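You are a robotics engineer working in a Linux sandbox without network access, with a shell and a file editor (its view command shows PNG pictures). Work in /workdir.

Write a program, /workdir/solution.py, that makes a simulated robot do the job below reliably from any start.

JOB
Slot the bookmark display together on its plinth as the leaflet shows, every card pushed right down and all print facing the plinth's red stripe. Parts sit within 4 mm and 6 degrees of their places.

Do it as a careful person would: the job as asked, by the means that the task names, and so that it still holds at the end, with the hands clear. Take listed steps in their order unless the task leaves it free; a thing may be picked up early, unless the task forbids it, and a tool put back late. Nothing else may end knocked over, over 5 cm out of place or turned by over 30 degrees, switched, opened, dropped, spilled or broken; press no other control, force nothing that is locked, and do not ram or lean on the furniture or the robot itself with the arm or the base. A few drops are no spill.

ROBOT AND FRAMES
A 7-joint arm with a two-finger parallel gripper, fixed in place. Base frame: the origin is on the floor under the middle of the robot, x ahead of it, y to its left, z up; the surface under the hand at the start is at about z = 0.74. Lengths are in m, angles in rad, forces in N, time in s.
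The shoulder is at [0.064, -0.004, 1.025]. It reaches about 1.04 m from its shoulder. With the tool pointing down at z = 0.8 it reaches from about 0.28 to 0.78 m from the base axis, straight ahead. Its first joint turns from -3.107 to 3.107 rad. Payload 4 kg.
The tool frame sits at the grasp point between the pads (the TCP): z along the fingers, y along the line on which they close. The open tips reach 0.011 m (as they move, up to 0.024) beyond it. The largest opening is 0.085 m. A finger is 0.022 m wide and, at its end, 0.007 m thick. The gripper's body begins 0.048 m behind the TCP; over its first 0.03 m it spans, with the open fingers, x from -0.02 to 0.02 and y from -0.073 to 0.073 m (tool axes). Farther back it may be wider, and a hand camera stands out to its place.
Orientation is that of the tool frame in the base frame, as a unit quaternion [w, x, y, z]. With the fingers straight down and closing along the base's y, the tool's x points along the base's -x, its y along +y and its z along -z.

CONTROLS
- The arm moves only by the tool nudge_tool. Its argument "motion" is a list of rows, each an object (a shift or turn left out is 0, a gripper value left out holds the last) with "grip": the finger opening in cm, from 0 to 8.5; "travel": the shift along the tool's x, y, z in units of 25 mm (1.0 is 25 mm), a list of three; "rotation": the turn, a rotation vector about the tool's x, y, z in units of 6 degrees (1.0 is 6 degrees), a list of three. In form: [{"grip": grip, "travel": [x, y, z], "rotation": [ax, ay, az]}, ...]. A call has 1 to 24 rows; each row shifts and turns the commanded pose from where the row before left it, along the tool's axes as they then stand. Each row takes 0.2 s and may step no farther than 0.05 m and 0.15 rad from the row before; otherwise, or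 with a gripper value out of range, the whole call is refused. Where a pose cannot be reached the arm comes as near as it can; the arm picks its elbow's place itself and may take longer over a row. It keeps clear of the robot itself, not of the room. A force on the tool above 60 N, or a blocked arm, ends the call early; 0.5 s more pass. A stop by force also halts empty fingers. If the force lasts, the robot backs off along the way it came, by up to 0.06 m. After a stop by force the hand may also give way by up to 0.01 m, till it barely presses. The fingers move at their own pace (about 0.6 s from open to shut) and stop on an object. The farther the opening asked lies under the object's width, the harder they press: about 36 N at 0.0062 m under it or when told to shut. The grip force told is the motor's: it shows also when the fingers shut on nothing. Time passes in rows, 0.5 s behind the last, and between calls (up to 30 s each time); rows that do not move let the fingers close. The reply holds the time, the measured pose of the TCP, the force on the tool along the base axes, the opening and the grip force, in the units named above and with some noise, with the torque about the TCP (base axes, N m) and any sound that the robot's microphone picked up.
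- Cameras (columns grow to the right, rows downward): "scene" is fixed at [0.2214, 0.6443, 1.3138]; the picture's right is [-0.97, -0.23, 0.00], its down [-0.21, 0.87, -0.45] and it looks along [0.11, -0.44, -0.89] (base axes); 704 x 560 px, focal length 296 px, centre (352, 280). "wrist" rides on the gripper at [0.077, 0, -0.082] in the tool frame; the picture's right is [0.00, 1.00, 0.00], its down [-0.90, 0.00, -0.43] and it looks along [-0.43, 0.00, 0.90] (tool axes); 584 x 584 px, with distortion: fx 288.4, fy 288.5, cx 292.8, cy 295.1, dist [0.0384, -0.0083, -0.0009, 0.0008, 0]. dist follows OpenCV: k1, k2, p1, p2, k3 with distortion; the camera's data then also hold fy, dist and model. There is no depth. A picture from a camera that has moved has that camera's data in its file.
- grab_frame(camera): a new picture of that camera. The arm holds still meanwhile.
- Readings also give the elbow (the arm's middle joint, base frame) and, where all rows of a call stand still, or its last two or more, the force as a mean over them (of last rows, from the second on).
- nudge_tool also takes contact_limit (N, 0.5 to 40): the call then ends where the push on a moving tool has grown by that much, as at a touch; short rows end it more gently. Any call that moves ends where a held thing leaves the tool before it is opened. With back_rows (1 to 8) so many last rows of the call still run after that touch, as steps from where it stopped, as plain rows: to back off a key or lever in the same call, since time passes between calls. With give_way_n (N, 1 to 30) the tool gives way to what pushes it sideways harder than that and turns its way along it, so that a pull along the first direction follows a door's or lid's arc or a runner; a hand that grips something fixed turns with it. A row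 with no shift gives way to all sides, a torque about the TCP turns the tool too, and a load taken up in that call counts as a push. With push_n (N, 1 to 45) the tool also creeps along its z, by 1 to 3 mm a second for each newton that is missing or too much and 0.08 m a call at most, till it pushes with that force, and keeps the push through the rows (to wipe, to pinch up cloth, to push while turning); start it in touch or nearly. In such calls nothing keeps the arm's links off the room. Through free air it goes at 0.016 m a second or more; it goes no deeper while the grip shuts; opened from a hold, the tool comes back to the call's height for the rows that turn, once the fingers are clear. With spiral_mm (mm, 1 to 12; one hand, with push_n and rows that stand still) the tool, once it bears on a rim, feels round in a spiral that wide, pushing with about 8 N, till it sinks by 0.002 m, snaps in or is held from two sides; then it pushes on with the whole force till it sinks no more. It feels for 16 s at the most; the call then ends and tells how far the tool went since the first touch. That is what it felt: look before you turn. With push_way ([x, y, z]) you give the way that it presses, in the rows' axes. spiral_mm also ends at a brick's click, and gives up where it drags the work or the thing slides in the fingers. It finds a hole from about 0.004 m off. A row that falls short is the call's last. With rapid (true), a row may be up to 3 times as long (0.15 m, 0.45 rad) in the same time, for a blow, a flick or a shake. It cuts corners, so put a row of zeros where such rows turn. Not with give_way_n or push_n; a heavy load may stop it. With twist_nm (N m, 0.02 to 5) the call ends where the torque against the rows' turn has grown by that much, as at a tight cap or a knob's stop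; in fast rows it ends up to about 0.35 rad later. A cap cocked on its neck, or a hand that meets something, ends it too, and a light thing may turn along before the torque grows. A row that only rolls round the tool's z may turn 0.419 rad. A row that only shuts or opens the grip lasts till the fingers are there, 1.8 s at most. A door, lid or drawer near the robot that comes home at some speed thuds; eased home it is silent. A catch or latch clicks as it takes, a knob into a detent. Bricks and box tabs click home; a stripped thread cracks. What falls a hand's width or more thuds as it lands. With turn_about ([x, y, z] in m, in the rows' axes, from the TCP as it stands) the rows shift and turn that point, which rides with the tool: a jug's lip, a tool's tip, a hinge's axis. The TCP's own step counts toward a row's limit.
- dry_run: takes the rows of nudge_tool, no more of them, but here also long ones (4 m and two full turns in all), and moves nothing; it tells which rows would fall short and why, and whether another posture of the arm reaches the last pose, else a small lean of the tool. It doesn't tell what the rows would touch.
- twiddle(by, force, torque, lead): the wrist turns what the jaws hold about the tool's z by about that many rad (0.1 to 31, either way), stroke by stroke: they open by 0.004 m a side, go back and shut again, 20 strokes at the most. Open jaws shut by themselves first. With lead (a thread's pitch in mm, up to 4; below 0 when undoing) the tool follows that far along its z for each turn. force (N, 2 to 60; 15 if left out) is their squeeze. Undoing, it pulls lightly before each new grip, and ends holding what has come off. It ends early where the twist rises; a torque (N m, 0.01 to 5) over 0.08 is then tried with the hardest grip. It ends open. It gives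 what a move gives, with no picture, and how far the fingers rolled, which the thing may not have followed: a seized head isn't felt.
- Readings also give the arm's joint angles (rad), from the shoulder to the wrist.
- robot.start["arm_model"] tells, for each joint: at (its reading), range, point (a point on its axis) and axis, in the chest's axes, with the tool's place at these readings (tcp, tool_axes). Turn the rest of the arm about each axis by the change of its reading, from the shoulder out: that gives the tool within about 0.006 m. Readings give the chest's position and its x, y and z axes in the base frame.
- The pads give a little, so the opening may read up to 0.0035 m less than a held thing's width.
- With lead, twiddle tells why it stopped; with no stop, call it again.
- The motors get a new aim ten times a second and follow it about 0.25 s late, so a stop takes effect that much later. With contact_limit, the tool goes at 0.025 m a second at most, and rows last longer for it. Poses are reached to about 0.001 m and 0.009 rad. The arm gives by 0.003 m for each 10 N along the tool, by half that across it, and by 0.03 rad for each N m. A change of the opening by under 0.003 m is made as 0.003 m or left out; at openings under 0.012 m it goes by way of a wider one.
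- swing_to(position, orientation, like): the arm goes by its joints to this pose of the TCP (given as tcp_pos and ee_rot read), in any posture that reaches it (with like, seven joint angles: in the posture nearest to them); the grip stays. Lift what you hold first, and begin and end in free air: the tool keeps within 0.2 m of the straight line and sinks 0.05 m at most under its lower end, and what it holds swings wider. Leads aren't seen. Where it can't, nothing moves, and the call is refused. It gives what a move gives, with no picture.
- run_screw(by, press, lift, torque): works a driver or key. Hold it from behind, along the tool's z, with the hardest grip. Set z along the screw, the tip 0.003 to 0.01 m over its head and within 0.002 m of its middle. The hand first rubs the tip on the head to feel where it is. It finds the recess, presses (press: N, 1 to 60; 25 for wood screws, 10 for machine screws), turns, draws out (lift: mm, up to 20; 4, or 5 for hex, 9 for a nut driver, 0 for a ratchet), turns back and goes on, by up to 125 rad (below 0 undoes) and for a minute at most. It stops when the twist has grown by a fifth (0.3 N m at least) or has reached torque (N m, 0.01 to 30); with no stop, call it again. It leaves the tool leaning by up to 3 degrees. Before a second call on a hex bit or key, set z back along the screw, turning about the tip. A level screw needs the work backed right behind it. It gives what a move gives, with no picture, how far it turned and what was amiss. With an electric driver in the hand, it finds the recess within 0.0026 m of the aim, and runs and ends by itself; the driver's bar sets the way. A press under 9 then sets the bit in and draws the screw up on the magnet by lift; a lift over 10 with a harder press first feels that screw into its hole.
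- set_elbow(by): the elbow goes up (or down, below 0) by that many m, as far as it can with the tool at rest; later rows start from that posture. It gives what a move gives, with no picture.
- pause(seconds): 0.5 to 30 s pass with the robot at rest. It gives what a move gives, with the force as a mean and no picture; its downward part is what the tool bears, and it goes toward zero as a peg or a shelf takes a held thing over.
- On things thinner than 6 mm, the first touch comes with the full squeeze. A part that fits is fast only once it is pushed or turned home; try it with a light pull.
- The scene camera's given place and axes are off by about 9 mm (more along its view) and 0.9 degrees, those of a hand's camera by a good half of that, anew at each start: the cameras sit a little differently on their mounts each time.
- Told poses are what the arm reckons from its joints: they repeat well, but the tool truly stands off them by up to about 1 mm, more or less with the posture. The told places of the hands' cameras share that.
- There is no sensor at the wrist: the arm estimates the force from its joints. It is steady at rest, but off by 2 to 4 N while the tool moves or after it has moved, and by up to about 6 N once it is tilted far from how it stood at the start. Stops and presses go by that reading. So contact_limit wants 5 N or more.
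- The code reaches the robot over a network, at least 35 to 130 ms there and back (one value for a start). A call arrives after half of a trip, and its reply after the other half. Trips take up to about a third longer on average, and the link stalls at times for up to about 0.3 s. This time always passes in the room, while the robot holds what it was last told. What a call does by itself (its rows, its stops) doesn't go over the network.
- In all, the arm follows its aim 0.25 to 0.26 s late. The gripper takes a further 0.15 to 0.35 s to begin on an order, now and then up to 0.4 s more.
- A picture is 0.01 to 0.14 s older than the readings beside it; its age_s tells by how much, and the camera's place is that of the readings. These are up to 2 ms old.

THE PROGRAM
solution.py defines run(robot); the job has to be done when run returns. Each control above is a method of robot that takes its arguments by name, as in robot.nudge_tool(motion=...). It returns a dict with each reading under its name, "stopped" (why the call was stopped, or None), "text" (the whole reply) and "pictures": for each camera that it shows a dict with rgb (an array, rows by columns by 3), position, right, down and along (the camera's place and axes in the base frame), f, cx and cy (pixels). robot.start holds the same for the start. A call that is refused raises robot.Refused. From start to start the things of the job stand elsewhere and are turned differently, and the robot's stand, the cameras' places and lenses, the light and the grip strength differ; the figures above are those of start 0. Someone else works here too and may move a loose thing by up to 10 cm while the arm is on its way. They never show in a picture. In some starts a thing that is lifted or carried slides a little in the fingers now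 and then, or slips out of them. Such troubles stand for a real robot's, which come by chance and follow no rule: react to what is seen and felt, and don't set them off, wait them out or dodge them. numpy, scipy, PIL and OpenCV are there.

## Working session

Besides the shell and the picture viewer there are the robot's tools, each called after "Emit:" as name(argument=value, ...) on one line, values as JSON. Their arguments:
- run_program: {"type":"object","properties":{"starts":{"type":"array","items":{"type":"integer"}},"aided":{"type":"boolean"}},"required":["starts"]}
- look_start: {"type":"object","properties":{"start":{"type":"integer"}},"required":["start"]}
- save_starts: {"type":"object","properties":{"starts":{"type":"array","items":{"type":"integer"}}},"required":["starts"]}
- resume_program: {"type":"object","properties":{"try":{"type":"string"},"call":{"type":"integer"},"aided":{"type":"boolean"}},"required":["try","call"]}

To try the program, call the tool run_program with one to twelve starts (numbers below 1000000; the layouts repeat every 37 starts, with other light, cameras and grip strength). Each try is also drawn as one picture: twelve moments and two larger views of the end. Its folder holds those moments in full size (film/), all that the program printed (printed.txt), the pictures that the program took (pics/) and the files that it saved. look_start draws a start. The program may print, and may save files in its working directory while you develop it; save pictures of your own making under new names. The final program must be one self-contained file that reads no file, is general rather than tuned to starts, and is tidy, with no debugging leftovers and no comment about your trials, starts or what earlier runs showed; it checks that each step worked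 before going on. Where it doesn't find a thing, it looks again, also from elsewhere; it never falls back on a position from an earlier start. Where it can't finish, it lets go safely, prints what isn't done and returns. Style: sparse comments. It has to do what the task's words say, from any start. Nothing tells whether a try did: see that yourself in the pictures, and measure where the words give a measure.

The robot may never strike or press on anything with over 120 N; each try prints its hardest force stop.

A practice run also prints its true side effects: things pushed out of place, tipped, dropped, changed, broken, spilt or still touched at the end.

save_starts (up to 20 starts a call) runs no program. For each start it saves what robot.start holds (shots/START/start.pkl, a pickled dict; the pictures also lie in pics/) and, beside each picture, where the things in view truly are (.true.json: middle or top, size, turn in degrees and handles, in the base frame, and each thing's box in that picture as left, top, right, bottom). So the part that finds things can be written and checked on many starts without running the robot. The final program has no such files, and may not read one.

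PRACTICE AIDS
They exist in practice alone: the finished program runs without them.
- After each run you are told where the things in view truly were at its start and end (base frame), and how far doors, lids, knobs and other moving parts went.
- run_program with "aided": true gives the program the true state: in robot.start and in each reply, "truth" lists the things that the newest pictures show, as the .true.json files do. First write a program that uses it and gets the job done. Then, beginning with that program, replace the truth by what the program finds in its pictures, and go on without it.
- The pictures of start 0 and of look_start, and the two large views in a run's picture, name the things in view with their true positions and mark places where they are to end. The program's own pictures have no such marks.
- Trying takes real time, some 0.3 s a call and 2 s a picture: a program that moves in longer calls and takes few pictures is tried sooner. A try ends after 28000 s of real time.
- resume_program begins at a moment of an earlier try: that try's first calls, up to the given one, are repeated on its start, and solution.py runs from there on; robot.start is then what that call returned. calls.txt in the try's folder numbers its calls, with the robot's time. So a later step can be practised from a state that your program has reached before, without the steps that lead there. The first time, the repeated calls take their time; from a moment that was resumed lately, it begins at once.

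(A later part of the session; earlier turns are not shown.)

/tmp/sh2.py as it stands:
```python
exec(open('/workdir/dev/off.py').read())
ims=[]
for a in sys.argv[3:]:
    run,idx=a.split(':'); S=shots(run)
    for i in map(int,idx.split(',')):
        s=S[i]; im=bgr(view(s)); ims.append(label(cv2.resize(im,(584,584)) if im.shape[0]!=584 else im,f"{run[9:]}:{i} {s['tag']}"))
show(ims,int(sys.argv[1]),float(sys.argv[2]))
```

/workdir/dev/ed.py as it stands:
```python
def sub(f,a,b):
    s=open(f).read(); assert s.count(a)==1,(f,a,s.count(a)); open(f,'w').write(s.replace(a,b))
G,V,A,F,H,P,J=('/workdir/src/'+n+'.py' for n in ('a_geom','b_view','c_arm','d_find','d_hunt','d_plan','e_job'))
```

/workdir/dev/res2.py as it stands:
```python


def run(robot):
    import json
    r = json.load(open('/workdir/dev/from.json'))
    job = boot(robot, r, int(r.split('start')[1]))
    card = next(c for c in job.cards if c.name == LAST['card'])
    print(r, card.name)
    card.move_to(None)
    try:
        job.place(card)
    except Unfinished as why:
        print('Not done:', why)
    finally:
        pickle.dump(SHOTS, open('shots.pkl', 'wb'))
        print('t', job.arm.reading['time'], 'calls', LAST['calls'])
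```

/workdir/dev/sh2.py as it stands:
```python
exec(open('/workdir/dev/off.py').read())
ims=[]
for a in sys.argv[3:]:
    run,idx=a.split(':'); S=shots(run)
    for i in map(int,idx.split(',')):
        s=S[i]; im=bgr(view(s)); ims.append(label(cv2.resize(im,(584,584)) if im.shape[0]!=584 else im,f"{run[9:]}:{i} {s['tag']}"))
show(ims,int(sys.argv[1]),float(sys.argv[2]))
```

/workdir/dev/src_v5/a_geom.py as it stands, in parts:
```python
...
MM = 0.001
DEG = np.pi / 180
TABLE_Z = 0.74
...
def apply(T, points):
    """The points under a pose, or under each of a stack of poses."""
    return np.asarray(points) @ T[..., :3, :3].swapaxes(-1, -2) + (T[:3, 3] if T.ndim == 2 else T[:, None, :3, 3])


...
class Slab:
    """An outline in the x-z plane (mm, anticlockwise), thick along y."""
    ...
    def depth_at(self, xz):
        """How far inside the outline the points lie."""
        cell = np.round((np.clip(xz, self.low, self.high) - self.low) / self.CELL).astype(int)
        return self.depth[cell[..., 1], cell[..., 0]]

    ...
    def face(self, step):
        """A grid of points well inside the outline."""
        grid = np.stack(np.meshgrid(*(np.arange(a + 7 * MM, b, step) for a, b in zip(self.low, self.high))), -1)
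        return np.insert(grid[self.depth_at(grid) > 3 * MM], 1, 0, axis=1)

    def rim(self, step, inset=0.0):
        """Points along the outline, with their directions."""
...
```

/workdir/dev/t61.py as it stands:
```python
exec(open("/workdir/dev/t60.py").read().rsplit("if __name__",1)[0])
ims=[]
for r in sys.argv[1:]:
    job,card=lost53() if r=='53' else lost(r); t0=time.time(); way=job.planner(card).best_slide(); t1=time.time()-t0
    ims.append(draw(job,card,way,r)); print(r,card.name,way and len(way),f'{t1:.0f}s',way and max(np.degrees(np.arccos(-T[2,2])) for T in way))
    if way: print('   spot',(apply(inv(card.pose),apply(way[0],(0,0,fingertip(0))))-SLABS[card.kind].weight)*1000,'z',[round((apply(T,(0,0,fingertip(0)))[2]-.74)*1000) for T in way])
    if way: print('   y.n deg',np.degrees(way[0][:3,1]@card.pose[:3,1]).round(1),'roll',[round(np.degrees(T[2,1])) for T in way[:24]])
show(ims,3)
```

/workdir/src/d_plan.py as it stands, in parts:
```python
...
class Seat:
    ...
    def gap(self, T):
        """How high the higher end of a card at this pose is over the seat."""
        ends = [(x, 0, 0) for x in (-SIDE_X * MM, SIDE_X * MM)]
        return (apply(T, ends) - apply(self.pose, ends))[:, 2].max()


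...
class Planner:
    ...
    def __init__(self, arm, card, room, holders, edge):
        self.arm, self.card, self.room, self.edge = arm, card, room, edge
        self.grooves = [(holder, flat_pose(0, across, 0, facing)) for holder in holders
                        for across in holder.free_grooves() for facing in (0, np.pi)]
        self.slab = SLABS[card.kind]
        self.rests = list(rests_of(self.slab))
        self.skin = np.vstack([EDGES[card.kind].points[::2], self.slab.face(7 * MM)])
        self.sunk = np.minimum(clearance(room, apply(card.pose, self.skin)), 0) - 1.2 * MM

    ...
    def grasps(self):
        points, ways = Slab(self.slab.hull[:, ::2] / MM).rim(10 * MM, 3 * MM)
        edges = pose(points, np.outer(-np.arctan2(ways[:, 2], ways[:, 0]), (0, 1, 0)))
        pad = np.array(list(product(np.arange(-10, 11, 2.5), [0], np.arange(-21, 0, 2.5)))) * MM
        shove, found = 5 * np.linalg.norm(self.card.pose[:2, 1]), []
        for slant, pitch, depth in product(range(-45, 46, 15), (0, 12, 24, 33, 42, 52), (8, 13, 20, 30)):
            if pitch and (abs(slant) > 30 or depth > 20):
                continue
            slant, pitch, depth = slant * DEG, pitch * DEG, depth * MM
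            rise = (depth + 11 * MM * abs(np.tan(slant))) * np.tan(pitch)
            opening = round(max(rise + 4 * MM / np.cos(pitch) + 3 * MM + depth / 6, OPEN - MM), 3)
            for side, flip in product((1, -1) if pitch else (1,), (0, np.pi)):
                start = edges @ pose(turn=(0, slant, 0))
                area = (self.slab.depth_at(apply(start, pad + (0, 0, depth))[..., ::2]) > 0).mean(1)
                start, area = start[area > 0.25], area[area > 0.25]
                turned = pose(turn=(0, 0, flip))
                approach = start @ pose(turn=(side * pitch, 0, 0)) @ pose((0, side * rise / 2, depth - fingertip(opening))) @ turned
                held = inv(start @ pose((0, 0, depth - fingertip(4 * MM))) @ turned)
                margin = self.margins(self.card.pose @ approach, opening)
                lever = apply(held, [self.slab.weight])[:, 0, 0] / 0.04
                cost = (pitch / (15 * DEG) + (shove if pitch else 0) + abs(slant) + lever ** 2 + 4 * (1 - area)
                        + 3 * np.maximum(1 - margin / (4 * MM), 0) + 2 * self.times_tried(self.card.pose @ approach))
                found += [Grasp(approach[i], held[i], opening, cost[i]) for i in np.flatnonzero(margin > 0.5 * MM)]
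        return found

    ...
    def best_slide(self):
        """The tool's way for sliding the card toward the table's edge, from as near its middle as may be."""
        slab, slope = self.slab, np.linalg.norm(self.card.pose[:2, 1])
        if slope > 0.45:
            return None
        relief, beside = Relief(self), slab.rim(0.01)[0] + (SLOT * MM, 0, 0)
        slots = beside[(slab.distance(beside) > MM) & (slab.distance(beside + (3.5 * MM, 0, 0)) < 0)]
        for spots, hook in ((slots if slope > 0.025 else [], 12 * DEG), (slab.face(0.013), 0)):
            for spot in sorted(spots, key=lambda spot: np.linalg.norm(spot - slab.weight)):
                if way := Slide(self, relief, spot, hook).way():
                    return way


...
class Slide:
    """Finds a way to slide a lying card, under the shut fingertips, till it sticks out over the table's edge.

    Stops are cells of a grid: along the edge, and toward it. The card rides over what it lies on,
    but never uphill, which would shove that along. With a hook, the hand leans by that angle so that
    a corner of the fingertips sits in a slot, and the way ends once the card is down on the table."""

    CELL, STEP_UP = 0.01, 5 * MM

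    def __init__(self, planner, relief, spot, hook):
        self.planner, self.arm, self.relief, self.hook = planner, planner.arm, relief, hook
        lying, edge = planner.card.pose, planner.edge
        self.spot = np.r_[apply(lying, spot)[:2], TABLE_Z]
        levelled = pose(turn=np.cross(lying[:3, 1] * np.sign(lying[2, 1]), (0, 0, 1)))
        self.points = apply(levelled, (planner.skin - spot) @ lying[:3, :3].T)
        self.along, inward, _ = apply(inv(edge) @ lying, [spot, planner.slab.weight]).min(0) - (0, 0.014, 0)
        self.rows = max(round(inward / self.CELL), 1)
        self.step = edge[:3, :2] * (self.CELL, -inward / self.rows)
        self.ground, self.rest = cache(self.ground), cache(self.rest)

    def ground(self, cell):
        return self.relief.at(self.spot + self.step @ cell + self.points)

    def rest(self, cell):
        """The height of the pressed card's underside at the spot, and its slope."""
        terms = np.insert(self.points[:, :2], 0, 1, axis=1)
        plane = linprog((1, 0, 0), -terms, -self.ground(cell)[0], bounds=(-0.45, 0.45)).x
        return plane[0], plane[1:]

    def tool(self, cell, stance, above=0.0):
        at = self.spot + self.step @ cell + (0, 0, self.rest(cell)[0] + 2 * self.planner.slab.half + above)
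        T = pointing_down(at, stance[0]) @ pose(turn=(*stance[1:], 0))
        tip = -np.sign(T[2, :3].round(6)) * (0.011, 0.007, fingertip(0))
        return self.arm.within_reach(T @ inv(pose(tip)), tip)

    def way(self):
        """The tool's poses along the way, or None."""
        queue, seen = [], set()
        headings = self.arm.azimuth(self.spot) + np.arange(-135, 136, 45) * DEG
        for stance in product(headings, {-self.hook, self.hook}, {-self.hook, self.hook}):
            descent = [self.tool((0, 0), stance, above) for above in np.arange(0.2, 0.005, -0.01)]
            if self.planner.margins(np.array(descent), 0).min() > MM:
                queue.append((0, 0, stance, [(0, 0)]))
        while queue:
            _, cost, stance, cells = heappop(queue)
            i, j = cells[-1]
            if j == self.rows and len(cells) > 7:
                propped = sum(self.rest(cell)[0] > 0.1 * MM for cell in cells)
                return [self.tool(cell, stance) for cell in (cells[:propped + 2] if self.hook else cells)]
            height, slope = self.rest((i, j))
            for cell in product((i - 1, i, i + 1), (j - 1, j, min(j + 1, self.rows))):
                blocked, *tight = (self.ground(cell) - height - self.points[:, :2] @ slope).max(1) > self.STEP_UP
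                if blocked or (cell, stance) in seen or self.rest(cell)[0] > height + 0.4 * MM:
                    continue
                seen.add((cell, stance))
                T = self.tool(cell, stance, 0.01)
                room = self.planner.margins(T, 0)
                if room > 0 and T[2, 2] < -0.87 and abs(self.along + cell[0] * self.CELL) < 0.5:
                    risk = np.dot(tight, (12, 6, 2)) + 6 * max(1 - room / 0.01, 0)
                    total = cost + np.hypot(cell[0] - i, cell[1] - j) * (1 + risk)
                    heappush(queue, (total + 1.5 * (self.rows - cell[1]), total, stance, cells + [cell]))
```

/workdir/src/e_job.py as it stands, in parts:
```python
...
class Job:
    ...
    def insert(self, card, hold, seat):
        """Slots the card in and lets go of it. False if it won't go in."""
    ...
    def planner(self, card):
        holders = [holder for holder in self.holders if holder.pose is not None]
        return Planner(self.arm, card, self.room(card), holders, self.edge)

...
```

View /workdir/v/m.png

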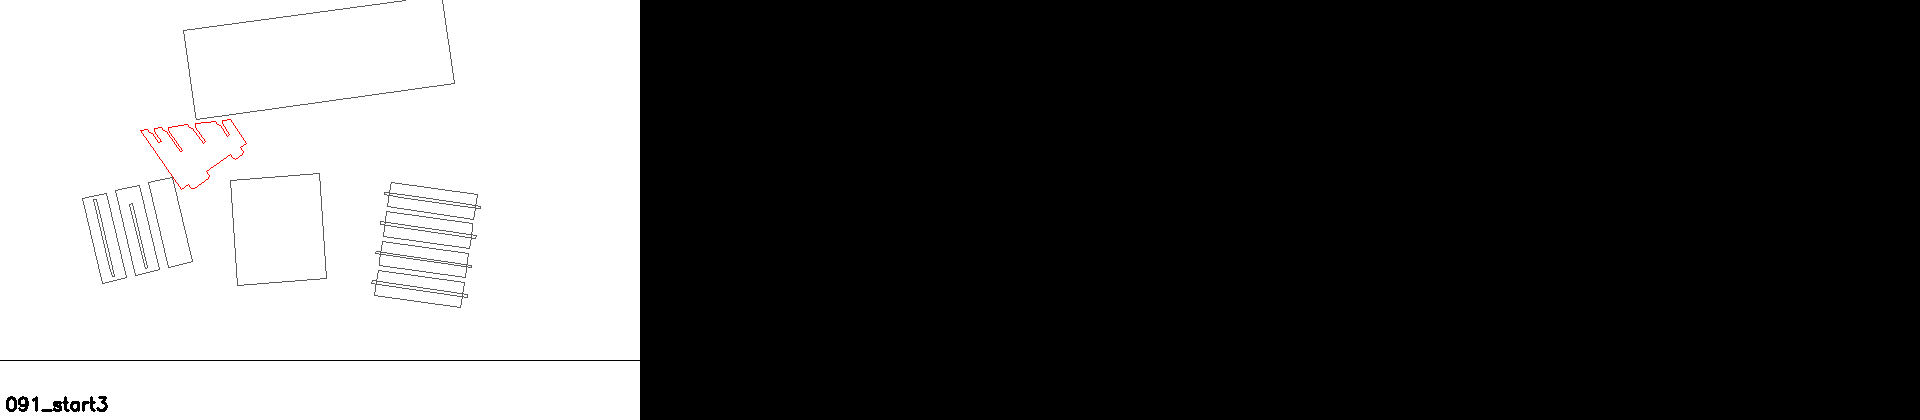

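```bash
cd /workdir; python3 - <<'E'
exec(open('/workdir/dev/ed.py').read())
sub(P,'''        for spots, hook in ((slots if slope > 0.025 else [], 12 * DEG), (slab.face(0.013), 0)):
            for spot in sorted(spots, key=lambda spot: np.linalg.norm(spot - slab.weight)):
                if way := Slide(self, relief, spot, hook).way():
''','''        holds = (slots if slope > 0.025 else [], 12 * DEG), (slab.face(0.013), 0)
        for size, (spots, hook) in product((1, 0.8, 0.65), holds):
            for spot in sorted(spots, key=lambda spot: np.linalg.norm(spot - slab.weight)):
                if way := Slide(self, relief, spot, hook, size).way():
''')
sub(P,'''and the way ends once the card is down on the table."""''','''and the way ends once the card is down on the table.
    With a size under 1 the card counts as that much smaller, so as to brush through a tight gap."""''')
sub(P,'''relief, spot, hook):
        self.planner''','''relief, spot, hook, size):
        self.planner''')
sub(P,'''        self.points = apply(levelled, (planner.skin - spot) @ lying[:3, :3].T)
''','''        self.points = size * apply(levelled, (planner.skin - spot) @ lying[:3, :3].T)
''')
E
python3 dev/t61.py 091_start3 076_start9; cp v/m.png v/m1.png; grep -A1 "drag<" runs/091_start14/log.txt | grep -v "^--" | cut -c1-140;  grep "^  seek" runs/091_start14/log.txt; python3 dev/sh2.py 3 0.7 091_start14:$(grep "look_round" runs/091_start14/log.txt | sed 's/\[\([0-9]*\)\].*/\1/' | awk 'NR%3==2' | head -5 | tr '\n' ',')$(grep "drag<" runs/091_start14/log.txt | sed 's/\[\([0-9]*\)\].*/\1/' | head -1)
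```

```text
091_start3 side card 1 2 33s 16.970562748477153
   spot [-11.13   6.45  17.93] z [8, 8]
   y.n deg -13.2 roll [-12, -12]
076_start9 side card 1 77 35s 6.000000000000086
   spot [  8.36  -0.15 -42.08] z [8, 7, 7, 6, 5, 5, 5, 5, 5, 5, 5, 6, 6, 6, 6, 6, 6, 6, 6, 6, 6, 7, 7, 7, 7, 7, 7, 7, 7, 5, 5, 4, 4, 4, 4, 4, 4, 4, 4, 4, 4, 4, 4, 4, 4, 4, 4, 4, 4, 4, 4, 4, 4, 4, 4, 4, 4, 4, 4, 4, 4, 4, 4, 4, 4, 4, 4, 4, 4, 4, 4, 4, 4, 4, 4, 4, 4]
   y.n deg 3.8 roll [0, 0, 0, 0, 0, 0, 0, 0, 0, 0, 0, 0, 0, 0, 0, 0, 0, 0, 0, 0, 0, 0, 0, 0]
[20] drag<slide<rescue t=191.6 call=62
    fit side 1 0.96 216 [ 0.8  0.6 -0.1  0.3  0.2 -0.6] true[-0.7 -0.9 -0.3] yaw 46.1 tilt 90/90
[21] drag<slide<rescue t=194.3 call=64
    fit side 1 0.44 261 [ 2.5 -5.7  5.  -0.2 -1.3  5.9] true[-0.4  4.8  6.2] yaw 32.8 tilt 90/90
[29] drag<slide<rescue t=287.9 call=87
    fit side 1 0.30 325 [ 3.7 -5.2  0.8 -0.2 -1.3 -5.9] true[ 0.8  4.4 11. ] yaw -119.3 tilt 89/90
[37] drag<slide<rescue t=381.0 call=110
    fit side 1 0.27 327 [ 3.8 -9.8 -3.7  1.2 -0.6  2.1] true[ 1.8 10.3 16.9] yaw -129.1 tilt 89/90
[45] drag<slide<rescue t=477.4 call=137
    fit side 1 0.30 328 [ 3.2 -5.8  0.3 -0.4 -1.1 -6.2] true[ 0.8  4.5 11.4] yaw -145.9 tilt 89/90
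[53] drag<slide<rescue t=574.5 call=164
    fit side 1 0.97 189 [ 1.4  0.3  0.3 -0.6  1.3 -0.5] true[-0.5 -1.  -0.9] yaw 49.2 tilt 90/90
[54] drag<slide<rescue t=577.1 call=166
    fit side 1 0.28 201 [ 1.7  5.4 -4.3  2.7  0.4  0.9] true[-0.1 -3.3 15.6] yaw 174.6 tilt 87/90
  seek side card 1 calls 38-56 40s base None true[ 0.9 -0.5 -0.8] yaw -5.1 tilt 90/90
  seek side card 1 calls 66-81 42s base None true[ 0.6 -0.3 -0.6] yaw 46.8 tilt 89/90
  seek side card 1 calls 89-104 41s base None true[ 0.7 -0.5 -1.7] yaw 46.5 tilt 90/90
  seek side card 1 calls 112-131 45s base None true[ 0.7 -0.2 -0.5] yaw 48.1 tilt 89/90
  seek side card 1 calls 139-158 44s base None true[ 0.4 -0.1 -0.7] yaw 48.0 tilt 89/90
  seek side card 1 calls 168-183 42s base None true[ 0.8 -0.5 -0.7] yaw 174.0 tilt 88/90
  seek side card 1 calls 211-232 79s base None true[-0.4  0.5  0.2] yaw -91.4 tilt 90/90Traceback (most recent call last):
  File "/workdir/dev/sh2.py", line 5, in <module>
    for i in map(int,idx.split(',')):
             ~~~^^^^^^^^^^^^^^^^^^^^
ValueError: invalid literal for int() with base 10: ''
```

View /workdir/v/m1.png

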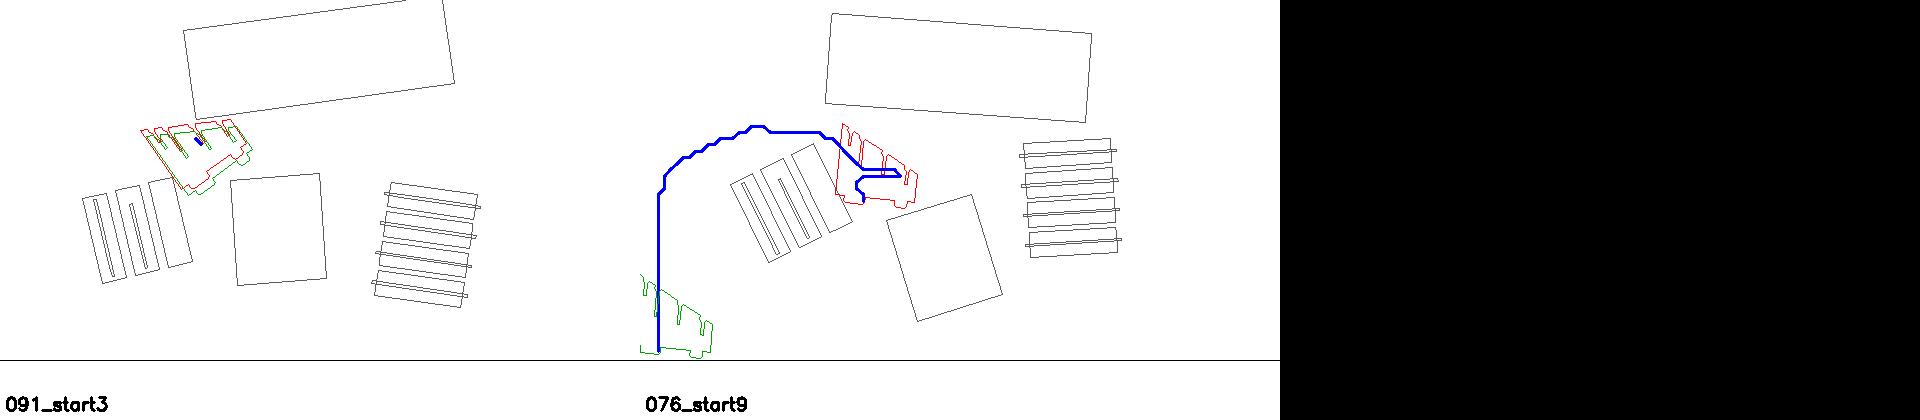

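View /workdir/v/m.png

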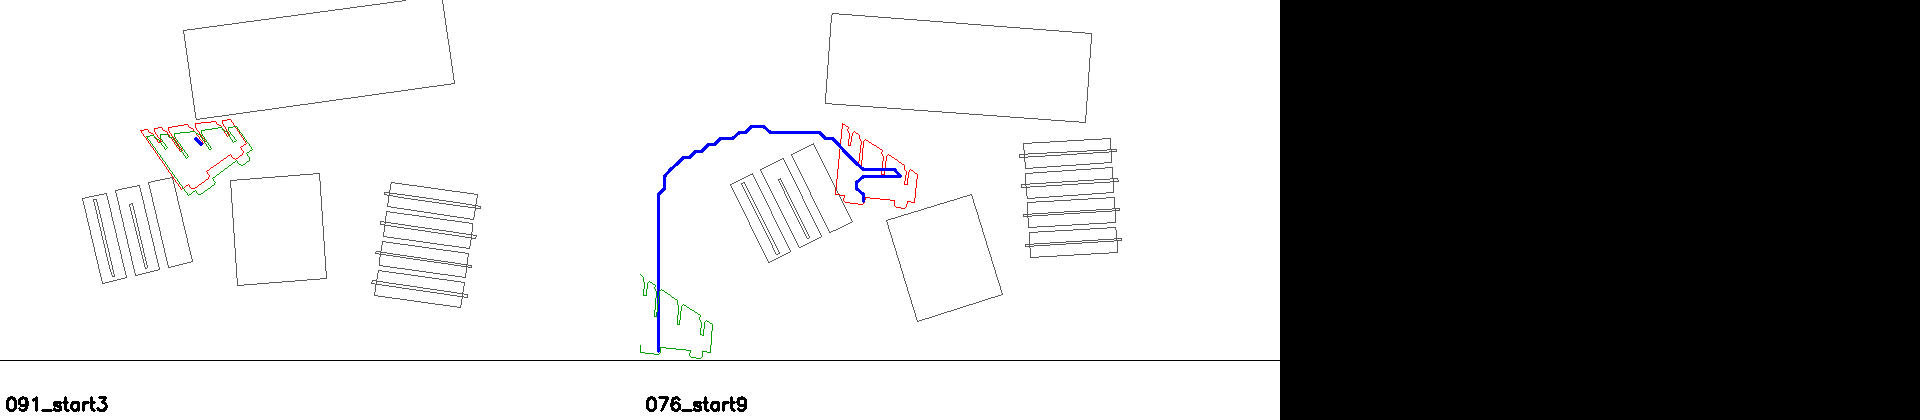

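```bash
cd /workdir; python3 - <<'E'
exec(open('/workdir/dev/ed.py').read())
sub(P,'''        queue, seen = [], set()
''','''        if self.hook and not self.propped((0, 0)):
            return None
        queue, seen = [], set()
''')
sub(P,'''                propped = sum(self.rest(cell)[0] > 0.1 * MM for cell in cells)
                return [self.tool(cell, stance) for cell in (cells[:propped + 2] if self.hook else cells)]
''','''                count = sum(map(self.propped, cells)) + 2 if self.hook else len(cells)
                return [self.tool(cell, stance) for cell in cells[:count]]
''')
sub(P,'''    def tool(self, cell''','''    def propped(self, cell):
        return self.rest(cell)[0] > 0.1 * MM

    def tool(self, cell''')
E
python3 dev/t61.py 091_start3; echo '"091_start3"' > dev/from.json; ./mk dev/xlib.py dev/res2.py
```

```text
091_start3 side card 1 54 29s 8.999999999999984
   spot [-4.59  2.19 -3.13] z [4, 4, 4, 4, 4, 4, 4, 4, 4, 4, 4, 4, 4, 4, 4, 4, 4, 4, 4, 4, 4, 4, 4, 4, 4, 4, 4, 4, 4, 4, 4, 4, 4, 4, 4, 4, 4, 4, 4, 4, 4, 4, 4, 4, 4, 4, 4, 4, 4, 4, 4, 4, 4, 4]
   y.n deg 0.8 roll [0, 0, 0, 0, 0, 0, 0, 0, 0, 0, 0, -1, -1, -1, -1, -1, -1, -1, -2, -2, -2, -2, -2, -2]
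```

Emit:
resume_program(try="091_start3", call=71, aided=true)

```text
start 3: the program ran to its end; ended at 1140 s after 279 calls; force stops 0; side effects: none; picture: runs/092_start3/film.png
truly, at the start (base frame, m): display plinth middle [0.35, 0.445, 0.746], turned 50.0 degrees; yellow tier card middle [0.442, 0.215, 0.781], turned -53.0 degrees; orange tier card middle [0.481, 0.244, 0.793], turned -53.0 degrees; red tier card middle [0.519, 0.273, 0.804], turned -53.0 degrees; header card middle [0.557, 0.302, 0.818], turned -53.0 degrees; side card middle [0.234, 0.575, 0.809], turned -31.0 degrees; side card middle [0.139, 0.631, 0.809], turned -31.0 degrees; divider card middle [0.181, 0.594, 0.813], turned -31.0 degrees; grooved card holder middle [0.186, 0.603, 0.753], turned 59.0 degrees; grooved card holder middle [0.5, 0.258, 0.753], turned -53.0 degrees
truly, at the end (base frame, m): display plinth middle [0.347, 0.444, 0.746], turned 50.0 degrees; yellow tier card middle [0.442, 0.215, 0.781], turned -53.0 degrees; orange tier card middle [0.481, 0.244, 0.793], turned -53.0 degrees; red tier card middle [0.519, 0.273, 0.804], turned -53.0 degrees; header card middle [0.557, 0.302, 0.818], turned -53.0 degrees; side card middle [0.386, 0.491, 0.804], turned 50.0 degrees; side card middle [0.094, 0.559, 0.809], turned 5.0 degrees; divider card middle [0.15, 0.555, 0.813], turned 5.0 degrees; grooved card holder middle [0.5, 0.258, 0.753], turned -53.0 degrees; grooved card holder middle [0.149, 0.564, 0.753], turned 95.0 degrees; bookmark display leaflet middle [0.61, 0.622, 0.873], turned -38.0 degrees
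091_start3 side card 1
  plan none 3s
  slide side card 1 calls 32-74 92s base None 
  plan cost 5.4 open 0.032 pitch -52 at [62.5 14.6 18.4] 10s
  stop ['rescue', 'place'] None call 95
  plan cost 5.5 open 0.032 pitch -52 at [62.5 14.6 18.4] 10s
  stop ['rescue', 'place'] None call 115
  plan cost 3.2 open 0.026 pitch -33 at [ 38.8   8.5 -10.4] 11s
  stand side card 1 calls 148-164 28s base None 
  plan cost 0.3 open 0.013 pitch 0 at [58.8  0.  19.4] 8s
  stand side card 1 calls 189-199 16s base None 
  plan cost 0.5 open 0.013 pitch 0 at [ 7.9  0.  80. ] 4s
  stand side card 1 calls 224-242 34s base 1 
  feel side card 1
t 1140.1 calls 271
```

```bash
cd /workdir; grep -n "fit groove 5\|STOP None\|^  slide\|^  stand\|^  rescue" runs/092_start3/log.txt | cut -c1-420 | head -50;  grep -A1 "drag<" runs/092_start3/log.txt | grep fit | cut -c1-140
```

```text
18:    fit groove 5 0.77 3430 [-0.4  0.3 -0.8  0.  -0.   0.1] 
113:  slide side card 1 calls 32-74 92s base None 
114:  rescue side card 1 calls 32-74 92s base None 
135:    fit groove 5 0.13 3074 [-8.1  8.3 -0.3 -0.  -0.  -0.5] 
136:    fit groove 5 0.17 3146 [-3.1 11.7 -0.3 -0.   0.   5.8] 
137:    fit groove 5 0.20 3073 [-10.9  -4.7  -0.1  -0.    0.    6. ] 
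138:    fit groove 5 0.15 3230 [12.2  0.3 -0.  -0.   0.   3.5] 
139:    fit groove 5 0.16 3430 [-9.5 -0.3  0.6  0.  -0.  -5.5] 
140:    fit groove 5 0.16 3131 [-10.9  12.1   0.2   0.    0.    6.6] 
141:    fit groove 5 0.15 2994 [ 7.1 10.4  0.1 -0.  -0.   4.9] 
142:    fit groove 5 0.14 3233 [-3.4  7.9 -0.3  0.  -0.   1.1] 
143:    fit groove 5 0.14 3354 [-12.9  -9.5   0.4   0.    0.    0.5] 
144:    fit groove 5 0.11 2989 [-9.1  9.9 -0.2  0.  -0.  -6.4] 
145:    fit groove 5 0.14 2990 [-13.    7.5   0.2   0.   -0.    5.5] 
146:    fit groove 5 0.11 3216 [-10.7  12.4  -0.5  -0.   -0.   -3.2] 
147:    fit groove 5 0.12 3155 [ 8.4 -0.4 -0.   0.   0.  -0.8] 
148:    fit groove 5 0.09 2883 [-0.9 11.9 -0.3  0.  -0.   4.1] 
149:    fit groove 5 0.08 2879 [ 4.  11.   0.2  0.  -0.   2.4] 
150:    fit groove 5 0.10 3084 [-11.5  12.7  -0.2   0.    0.   -4.9] 
151:    fit groove 5 0.11 3139 [-9.2  7.1  0.3  0.  -0.   4.8] 
152:    fit groove 5 0.63 3353 [-3.6  0.6 -0.4  0.   0.  -3.8] 
153:    fit groove 5 0.61 3398 [10.6 -5.3 -0.7  0.   0.   8. ] 
154:    fit groove 5 0.27 3346 [-0.1  6.   0.2  0.   0.  -6.2] 
155:    fit groove 5 0.24 3356 [  8.6 -12.4   0.    0.    0.    6.8] 
177:    nudge_tool 12 None tcp [-0.1019, 0.5794, 1.0413] F [-0.7, 3.4, 3.0] o 0.032 STOP None ['joint angles: [1.915, 0.993, -0.785, 0.588, 1.147, 1.997, -0.253]', "out of reach, approached as far as the arm can: row 4 (row 4: the arm would meet the robot's body; short by 0.009 m and 0.035 rad)"]
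178:  rescue side card 1 calls 89-95 42s base None 
199:    fit groove 5 0.65 3271 [ 0.2  0.3 -0.6  0.   0.   0.1] 
225:    nudge_tool 11 None tcp [-0.0871, 0.5814, 1.0406] F [-0.1, 2.3, 1.7] o 0.032 STOP None ['joint angles: [1.909, 1.011, -0.74, 0.522, 1.115, 2.025, 2.679]', "out of reach, approached as far as the arm can: row 3 (row 3: the arm would meet the robot's body; short by 0.016 m and 0.052 rad)"]
226:  rescue side card 1 calls 109-115 40s base None 
243:    fit groove 5 0.65 3225 [-0.6 -0.6 -0.7  0.   0.   0. ] 
289:    fit groove 5 0.71 681 [ 1.3  0.2 -0.8 -0.  -0.  -0.3] 
297:  stand side card 1 calls 148-164 28s base None 
298:  rescue side card 1 calls 135-164 84s base None 
315:    fit groove 5 0.69 4771 [ 0.3 -1.  -0.1  0.  -0.  -0.9] 
335:    fit groove 5 0.81 704 [ 0.4 -0.8 -0.7 -0.  -0.  -0.4] 
341:  stand side card 1 calls 189-199 16s base None 
342:  rescue side card 1 calls 179-199 71s base None 
359:    fit groove 5 0.67 5223 [-0.5 -0.8  0.1  0.  -0.  -0.6] 
389:    fit groove 5 0.79 723 [ 1.1  1.7 -0.6 -0.  -0.  -0.3] 
399:  stand side card 1 calls 224-242 34s base 1 
400:  rescue side card 1 calls 214-242 93s base 1 
    fit side 1 0.91 334 [ 0.4 -1.9 -0.2 -1.9  0.  -1.2] true[ 0.3  1.2 -0.4] yaw -51.3 tilt 90/90
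    fit side 1 0.89 371 [-0.7  0.2 -0.6 -0.1 -0.3 -0. ] true[1.2 1.  0.4] yaw -80.1 tilt 90/90
    fit side 1 0.92 356 [-0.2 -0.4 -0.9 -0.  -0.1  0.1] true[ 1.1  1.1 -0.4] yaw -50.0 tilt 90/90
    fit side 1 0.92 356 [-0.4 -0.5  0.1 -0.  -0.4 -0.1] true[ 0.8  1.1 -0.7] yaw 6.4 tilt 90/90
    fit side 1 0.90 356 [-0.1 -0.3 -0.4 -0.   0.   0.1] true[0.3 1.2 0.1] yaw -28.6 tilt 90/90
    fit side 1 0.90 356 [-0.4 -0.2 -0.1 -0.1 -0.1 -0.1] true[ 0.4  1.1 -0.1] yaw 152.5 tilt 90/90
    fit side 1 0.92 355 [-1.2 -0.5  0.1  0.  -0.1  0.1] true[ 0.5  1.2 -0.5] yaw -6.4 tilt 90/90
    fit side 1 0.91 369 [-0.1  0.3  0.1  0.  -0.4  0. ] true[ 0.8  1.  -0.5] yaw 19.0 tilt 90/90
    fit side 1 0.90 358 [-0.5  0.1  0.1  0.   0.2  0.1] true[ 1.   1.  -0.7] yaw 9.8 tilt 90/90
    fit side 1 0.92 368 [-0.2  0.6  0.  -0.  -0.2 -0.1] true[ 0.4  1.  -0.5] yaw 49.0 tilt 90/90
    fit side 1 0.94 363 [-0.6  0.7  1.1  0.1  1.2 -0. ] true[0.7 1.2 0. ] yaw 53.8 tilt 90/90
    fit side 1 0.92 365 [-1.5  0.2  0.8  0.1  1.9 -0. ] true[ 1.5  1.2 -0.3] yaw 42.0 tilt 90/90
    fit side 1 0.91 386 [-1.1 -0.2  1.5 -0.   2.4 -0.1] true[ 1.1  1.  -0.5] yaw 48.6 tilt 90/90
    fit side 1 0.90 392 [-1.   0.4  0.7  0.   2.1  0. ] true[ 1.   1.1 -0.6] yaw 42.4 tilt 90/90
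    fit side 1 0.89 396 [-0.7 -0.3  0.8 -0.1  1.5  0. ] true[ 0.5  1.2 -0.5] yaw 41.9 tilt 90/90
    fit side 1 0.89 399 [-0.8  0.1  0.9 -0.   0.2 -0. ] true[ 1.2  1.2 -0.8] yaw 45.7 tilt 90/90
    fit side 1 0.89 402 [-0.2  0.1  0.3 -0.   0.1  0. ] true[ 0.5  1.2 -0.2] yaw 29.6 tilt 90/90
    fit side 1 0.90 402 [ 0.2  0.2 -0.   0.1 -0.   0.1] true[ 0.1  1.1 -0.5] yaw 30.7 tilt 90/90
```

View /workdir/v/m.png

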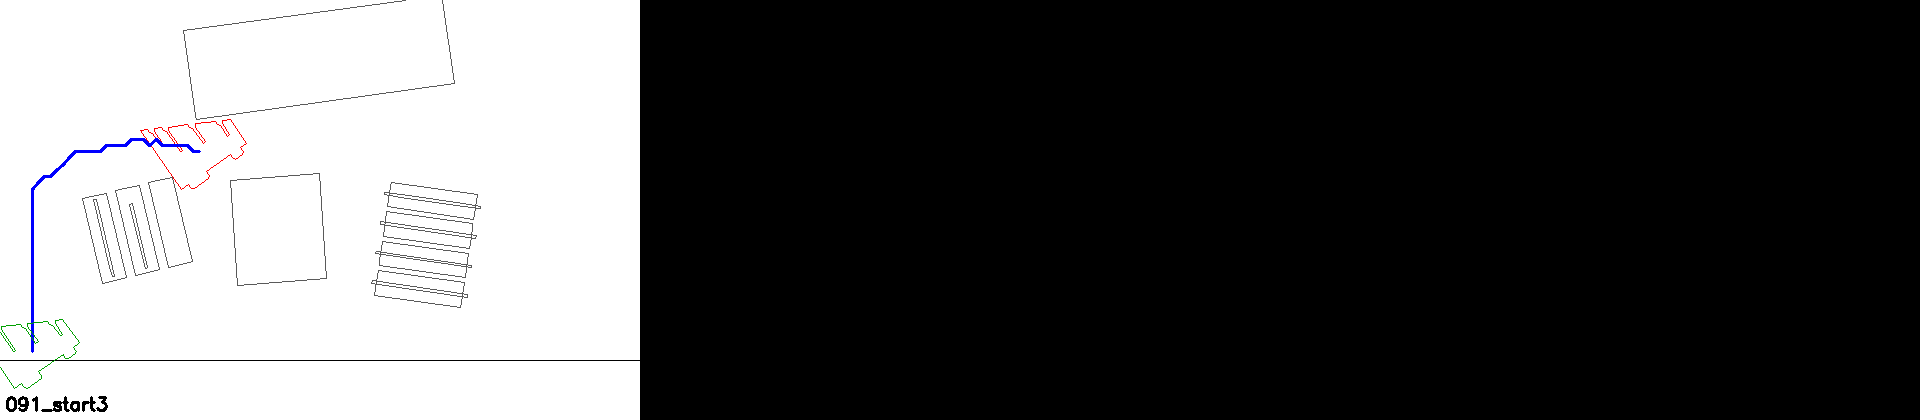

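```bash
cd /workdir; python3 - <<'E'
exec(open('/workdir/dev/ed.py').read())
sub(P,'for size, (spots, hook) in product((1, 0.8, 0.65), holds):','for brush, (spots, hook) in product((-MM, 0.01), holds):')
sub(P,'Slide(self, relief, spot, hook, size)','Slide(self, relief, spot, hook, brush)')
sub(P,'With a size under 1 the card counts as that much smaller, so as to brush through a tight gap.','`brush` is how deep the card\'s rim may brush things in a tight gap.')
sub(P,'spot, hook, size):','spot, hook, brush):')
sub(P,'''        self.points = size * apply(levelled, (planner.skin - spot) @ lying[:3, :3].T)
''','''        self.points = apply(levelled, (planner.skin - spot) @ lying[:3, :3].T)
        self.core = planner.hull.depth_at(planner.skin[:, ::2]) > brush
        self.top = apply(lying, planner.skin)[:, 2].max() - TABLE_Z
''')
sub(P,'''        terms = np.insert(self.points[:, :2], 0, 1, axis=1)
        plane = linprog((1, 0, 0), -terms, -self.ground(cell)[0], bounds''','''        terms = np.insert(self.points[self.core, :2], 0, 1, axis=1)
        plane = linprog((1, 0, 0), -terms, -self.ground(cell)[0, self.core], bounds''')
sub(P,'''            for cell in product((i - 1''','''            passable = np.minimum(height + self.points[:, :2] @ slope, self.top) + self.STEP_UP
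            for cell in product((i - 1''')
sub(P,'''                blocked, *tight = (self.ground(cell) - height - self.points[:, :2] @ slope).max(1) > self.STEP_UP
                if blocked or (cell''','''                hits, *near = self.ground(cell) > passable
                if hits[self.core].any() or (cell''')
sub(P,'risk = np.dot(tight, (12, 6, 2))','risk = 4 * hits.sum() + np.any(near, 1) @ (12, 6, 2)')
sub(P,'''        self.rests = list''','''        self.hull = Slab(self.slab.hull[:, ::2] / MM)
        self.rests = list''')
sub(P,'Slab(self.slab.hull[:, ::2] / MM).rim(10','self.hull.rim(10')
E
ls /tmp/lost_*; python3 dev/t61.py 091_start3 076_start9 53 $(ls /tmp/lost_0* | sed 's/.*lost_//;s/.pkl//' | grep -v "091_start3\|076_start9" | head -6) | grep -v "^   "
```

```text
/tmp/lost_049_start0.pkl
/tmp/lost_049_start8.pkl
/tmp/lost_052_start13.pkl
/tmp/lost_052_start2.pkl
/tmp/lost_052_start5.pkl
/tmp/lost_076_start9.pkl
/tmp/lost_091_start3.pkl
/tmp/lost_53.pkl
091_start3 side card 1 56 21s 10.99999999999996
076_start9 side card 1 29 55s 8.537736462515939e-07
53 side card 1 28 5s 0.0
049_start0 side card 1 29 4s 16.970562748477175
049_start8 yellow tier 4 7s 16.970562748477175
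052_start13 header 4 16s 21.767889902206566
052_start2 red tier 3 2s 16.970562748477153
052_start5 divider 49 3s 8.000000000000027
```

View /workdir/v/m.png

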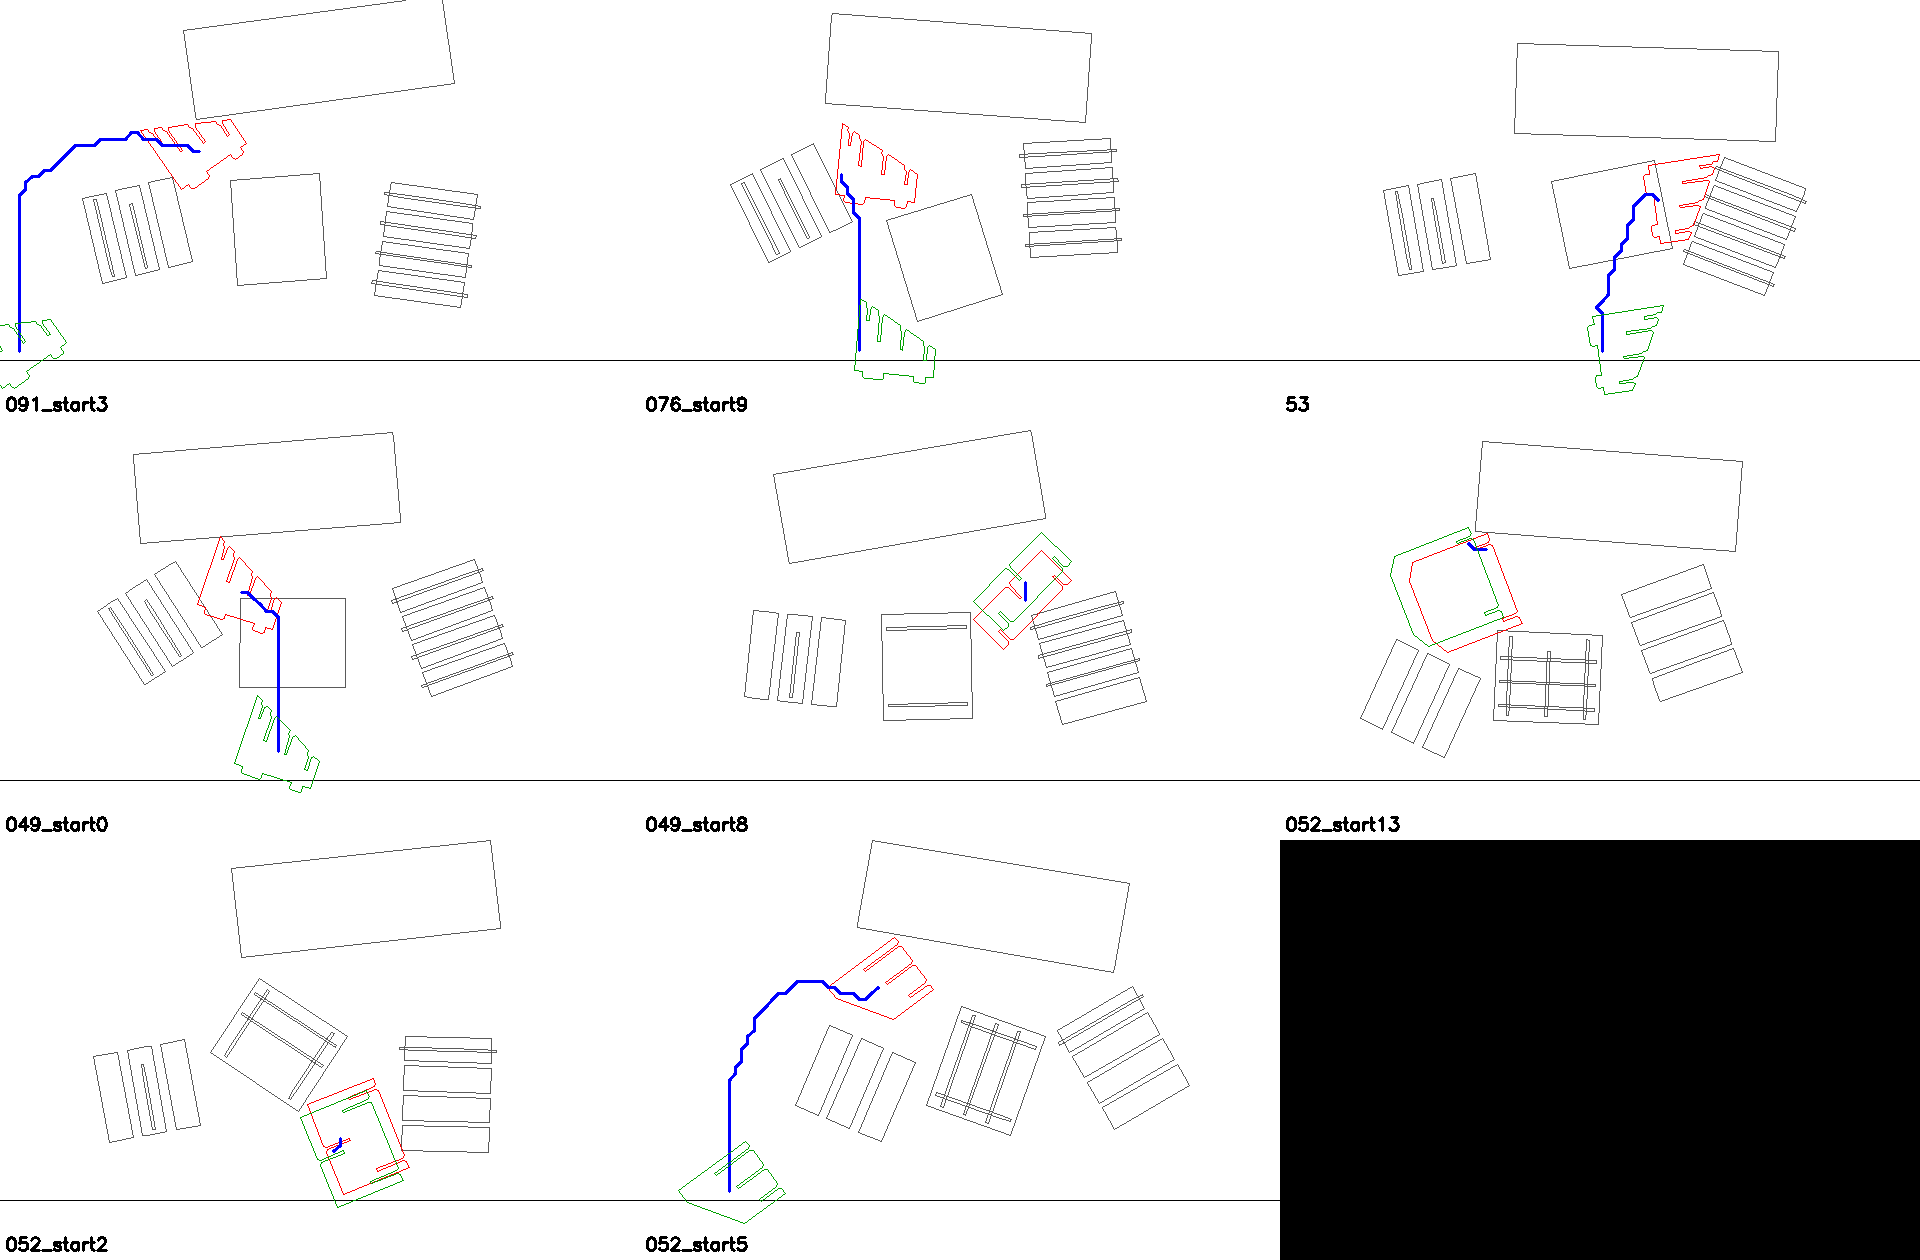

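```bash
cd /workdir; python3 - <<'E'
exec(open('/workdir/dev/ed.py').read())
sub(P,'''        holds = (slots if slope > 0.025 else [], 12 * DEG), (slab.face(0.013), 0)
        for brush, (spots, hook) in product((-MM, 0.01), holds):
''','''        face = slab.face(0.013)
        inner = face[self.hull.depth_at(face[:, ::2]) > 0.03]
        for spots, hook, brush in ((slots if slope > 0.025 else [], 12 * DEG, 0), (face, 0, 0), (inner, 0, 0.011)):
''')
sub(P,'planner.skin[:, ::2]) > brush','planner.skin[:, ::2]) > brush - MM')
E
python3 dev/t61.py 091_start3 076_start9 | grep -v "^   "; ./mk dev/xlib.py dev/res2.py
```

```text
091_start3 side card 1 56 26s 10.99999999999996
076_start9 side card 1 None 48s None
```

Emit:
resume_program(try="092_start3", call=71, aided=true)

```text
start 3: the program ran to its end; ended at 1230 s after 306 calls; force stops 0; side effects: none; picture: runs/093_start3/film.png
truly, at the start (base frame, m): display plinth middle [0.35, 0.445, 0.746], turned 50.0 degrees; yellow tier card middle [0.442, 0.215, 0.781], turned -53.0 degrees; orange tier card middle [0.481, 0.244, 0.793], turned -53.0 degrees; red tier card middle [0.519, 0.273, 0.804], turned -53.0 degrees; header card middle [0.557, 0.302, 0.818], turned -53.0 degrees; side card middle [0.234, 0.575, 0.809], turned -31.0 degrees; side card middle [0.139, 0.631, 0.809], turned -31.0 degrees; divider card middle [0.181, 0.594, 0.813], turned -31.0 degrees; grooved card holder middle [0.186, 0.603, 0.753], turned 59.0 degrees; grooved card holder middle [0.5, 0.258, 0.753], turned -53.0 degrees
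truly, at the end (base frame, m): display plinth middle [0.349, 0.445, 0.746], turned 50.0 degrees; yellow tier card middle [0.442, 0.215, 0.781], turned -53.0 degrees; orange tier card middle [0.481, 0.244, 0.793], turned -53.0 degrees; red tier card middle [0.519, 0.273, 0.804], turned -53.0 degrees; header card middle [0.557, 0.302, 0.818], turned -53.0 degrees; side card middle [0.389, 0.493, 0.804], turned 50.0 degrees; side card middle [0.102, 0.603, 0.809], turned -9.0 degrees; divider card middle [0.155, 0.587, 0.813], turned -9.0 degrees; grooved card holder middle [0.5, 0.258, 0.753], turned -53.0 degrees; grooved card holder middle [0.157, 0.598, 0.753], turned 81.0 degrees; bookmark display leaflet middle [0.609, 0.621, 0.873], turned -38.0 degrees
091_start3 side card 1
  plan none 3s
  slide side card 1 calls 32-76 93s base None 
  plan cost 3.0 open 0.026 pitch -33 at [ 28.8   8.5 -10.4] 10s
  stop ['rescue', 'place'] None call 98
  plan cost 3.0 open 0.026 pitch -33 at [ 28.8   8.5 -10.4] 9s
  stand side card 1 calls 130-146 29s base None 
  plan cost 0.4 open 0.013 pitch 0 at [58.8  0.  39.4] 7s
  stand side card 1 calls 177-193 27s base None 
  stop ['look_round', 'seek', 'place'] None call 194
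  plan cost 0.0 open 0.013 pitch 0 at [58.6  0.  38. ] 32s
  stand side card 1 calls 224-234 12s base None 
  plan cost 0.9 open 0.013 pitch 0 at [60.2  0.  74.2] 3s
  stand side card 1 calls 259-271 27s base 1 
  feel side card 1
t 1229.6 calls 300
```

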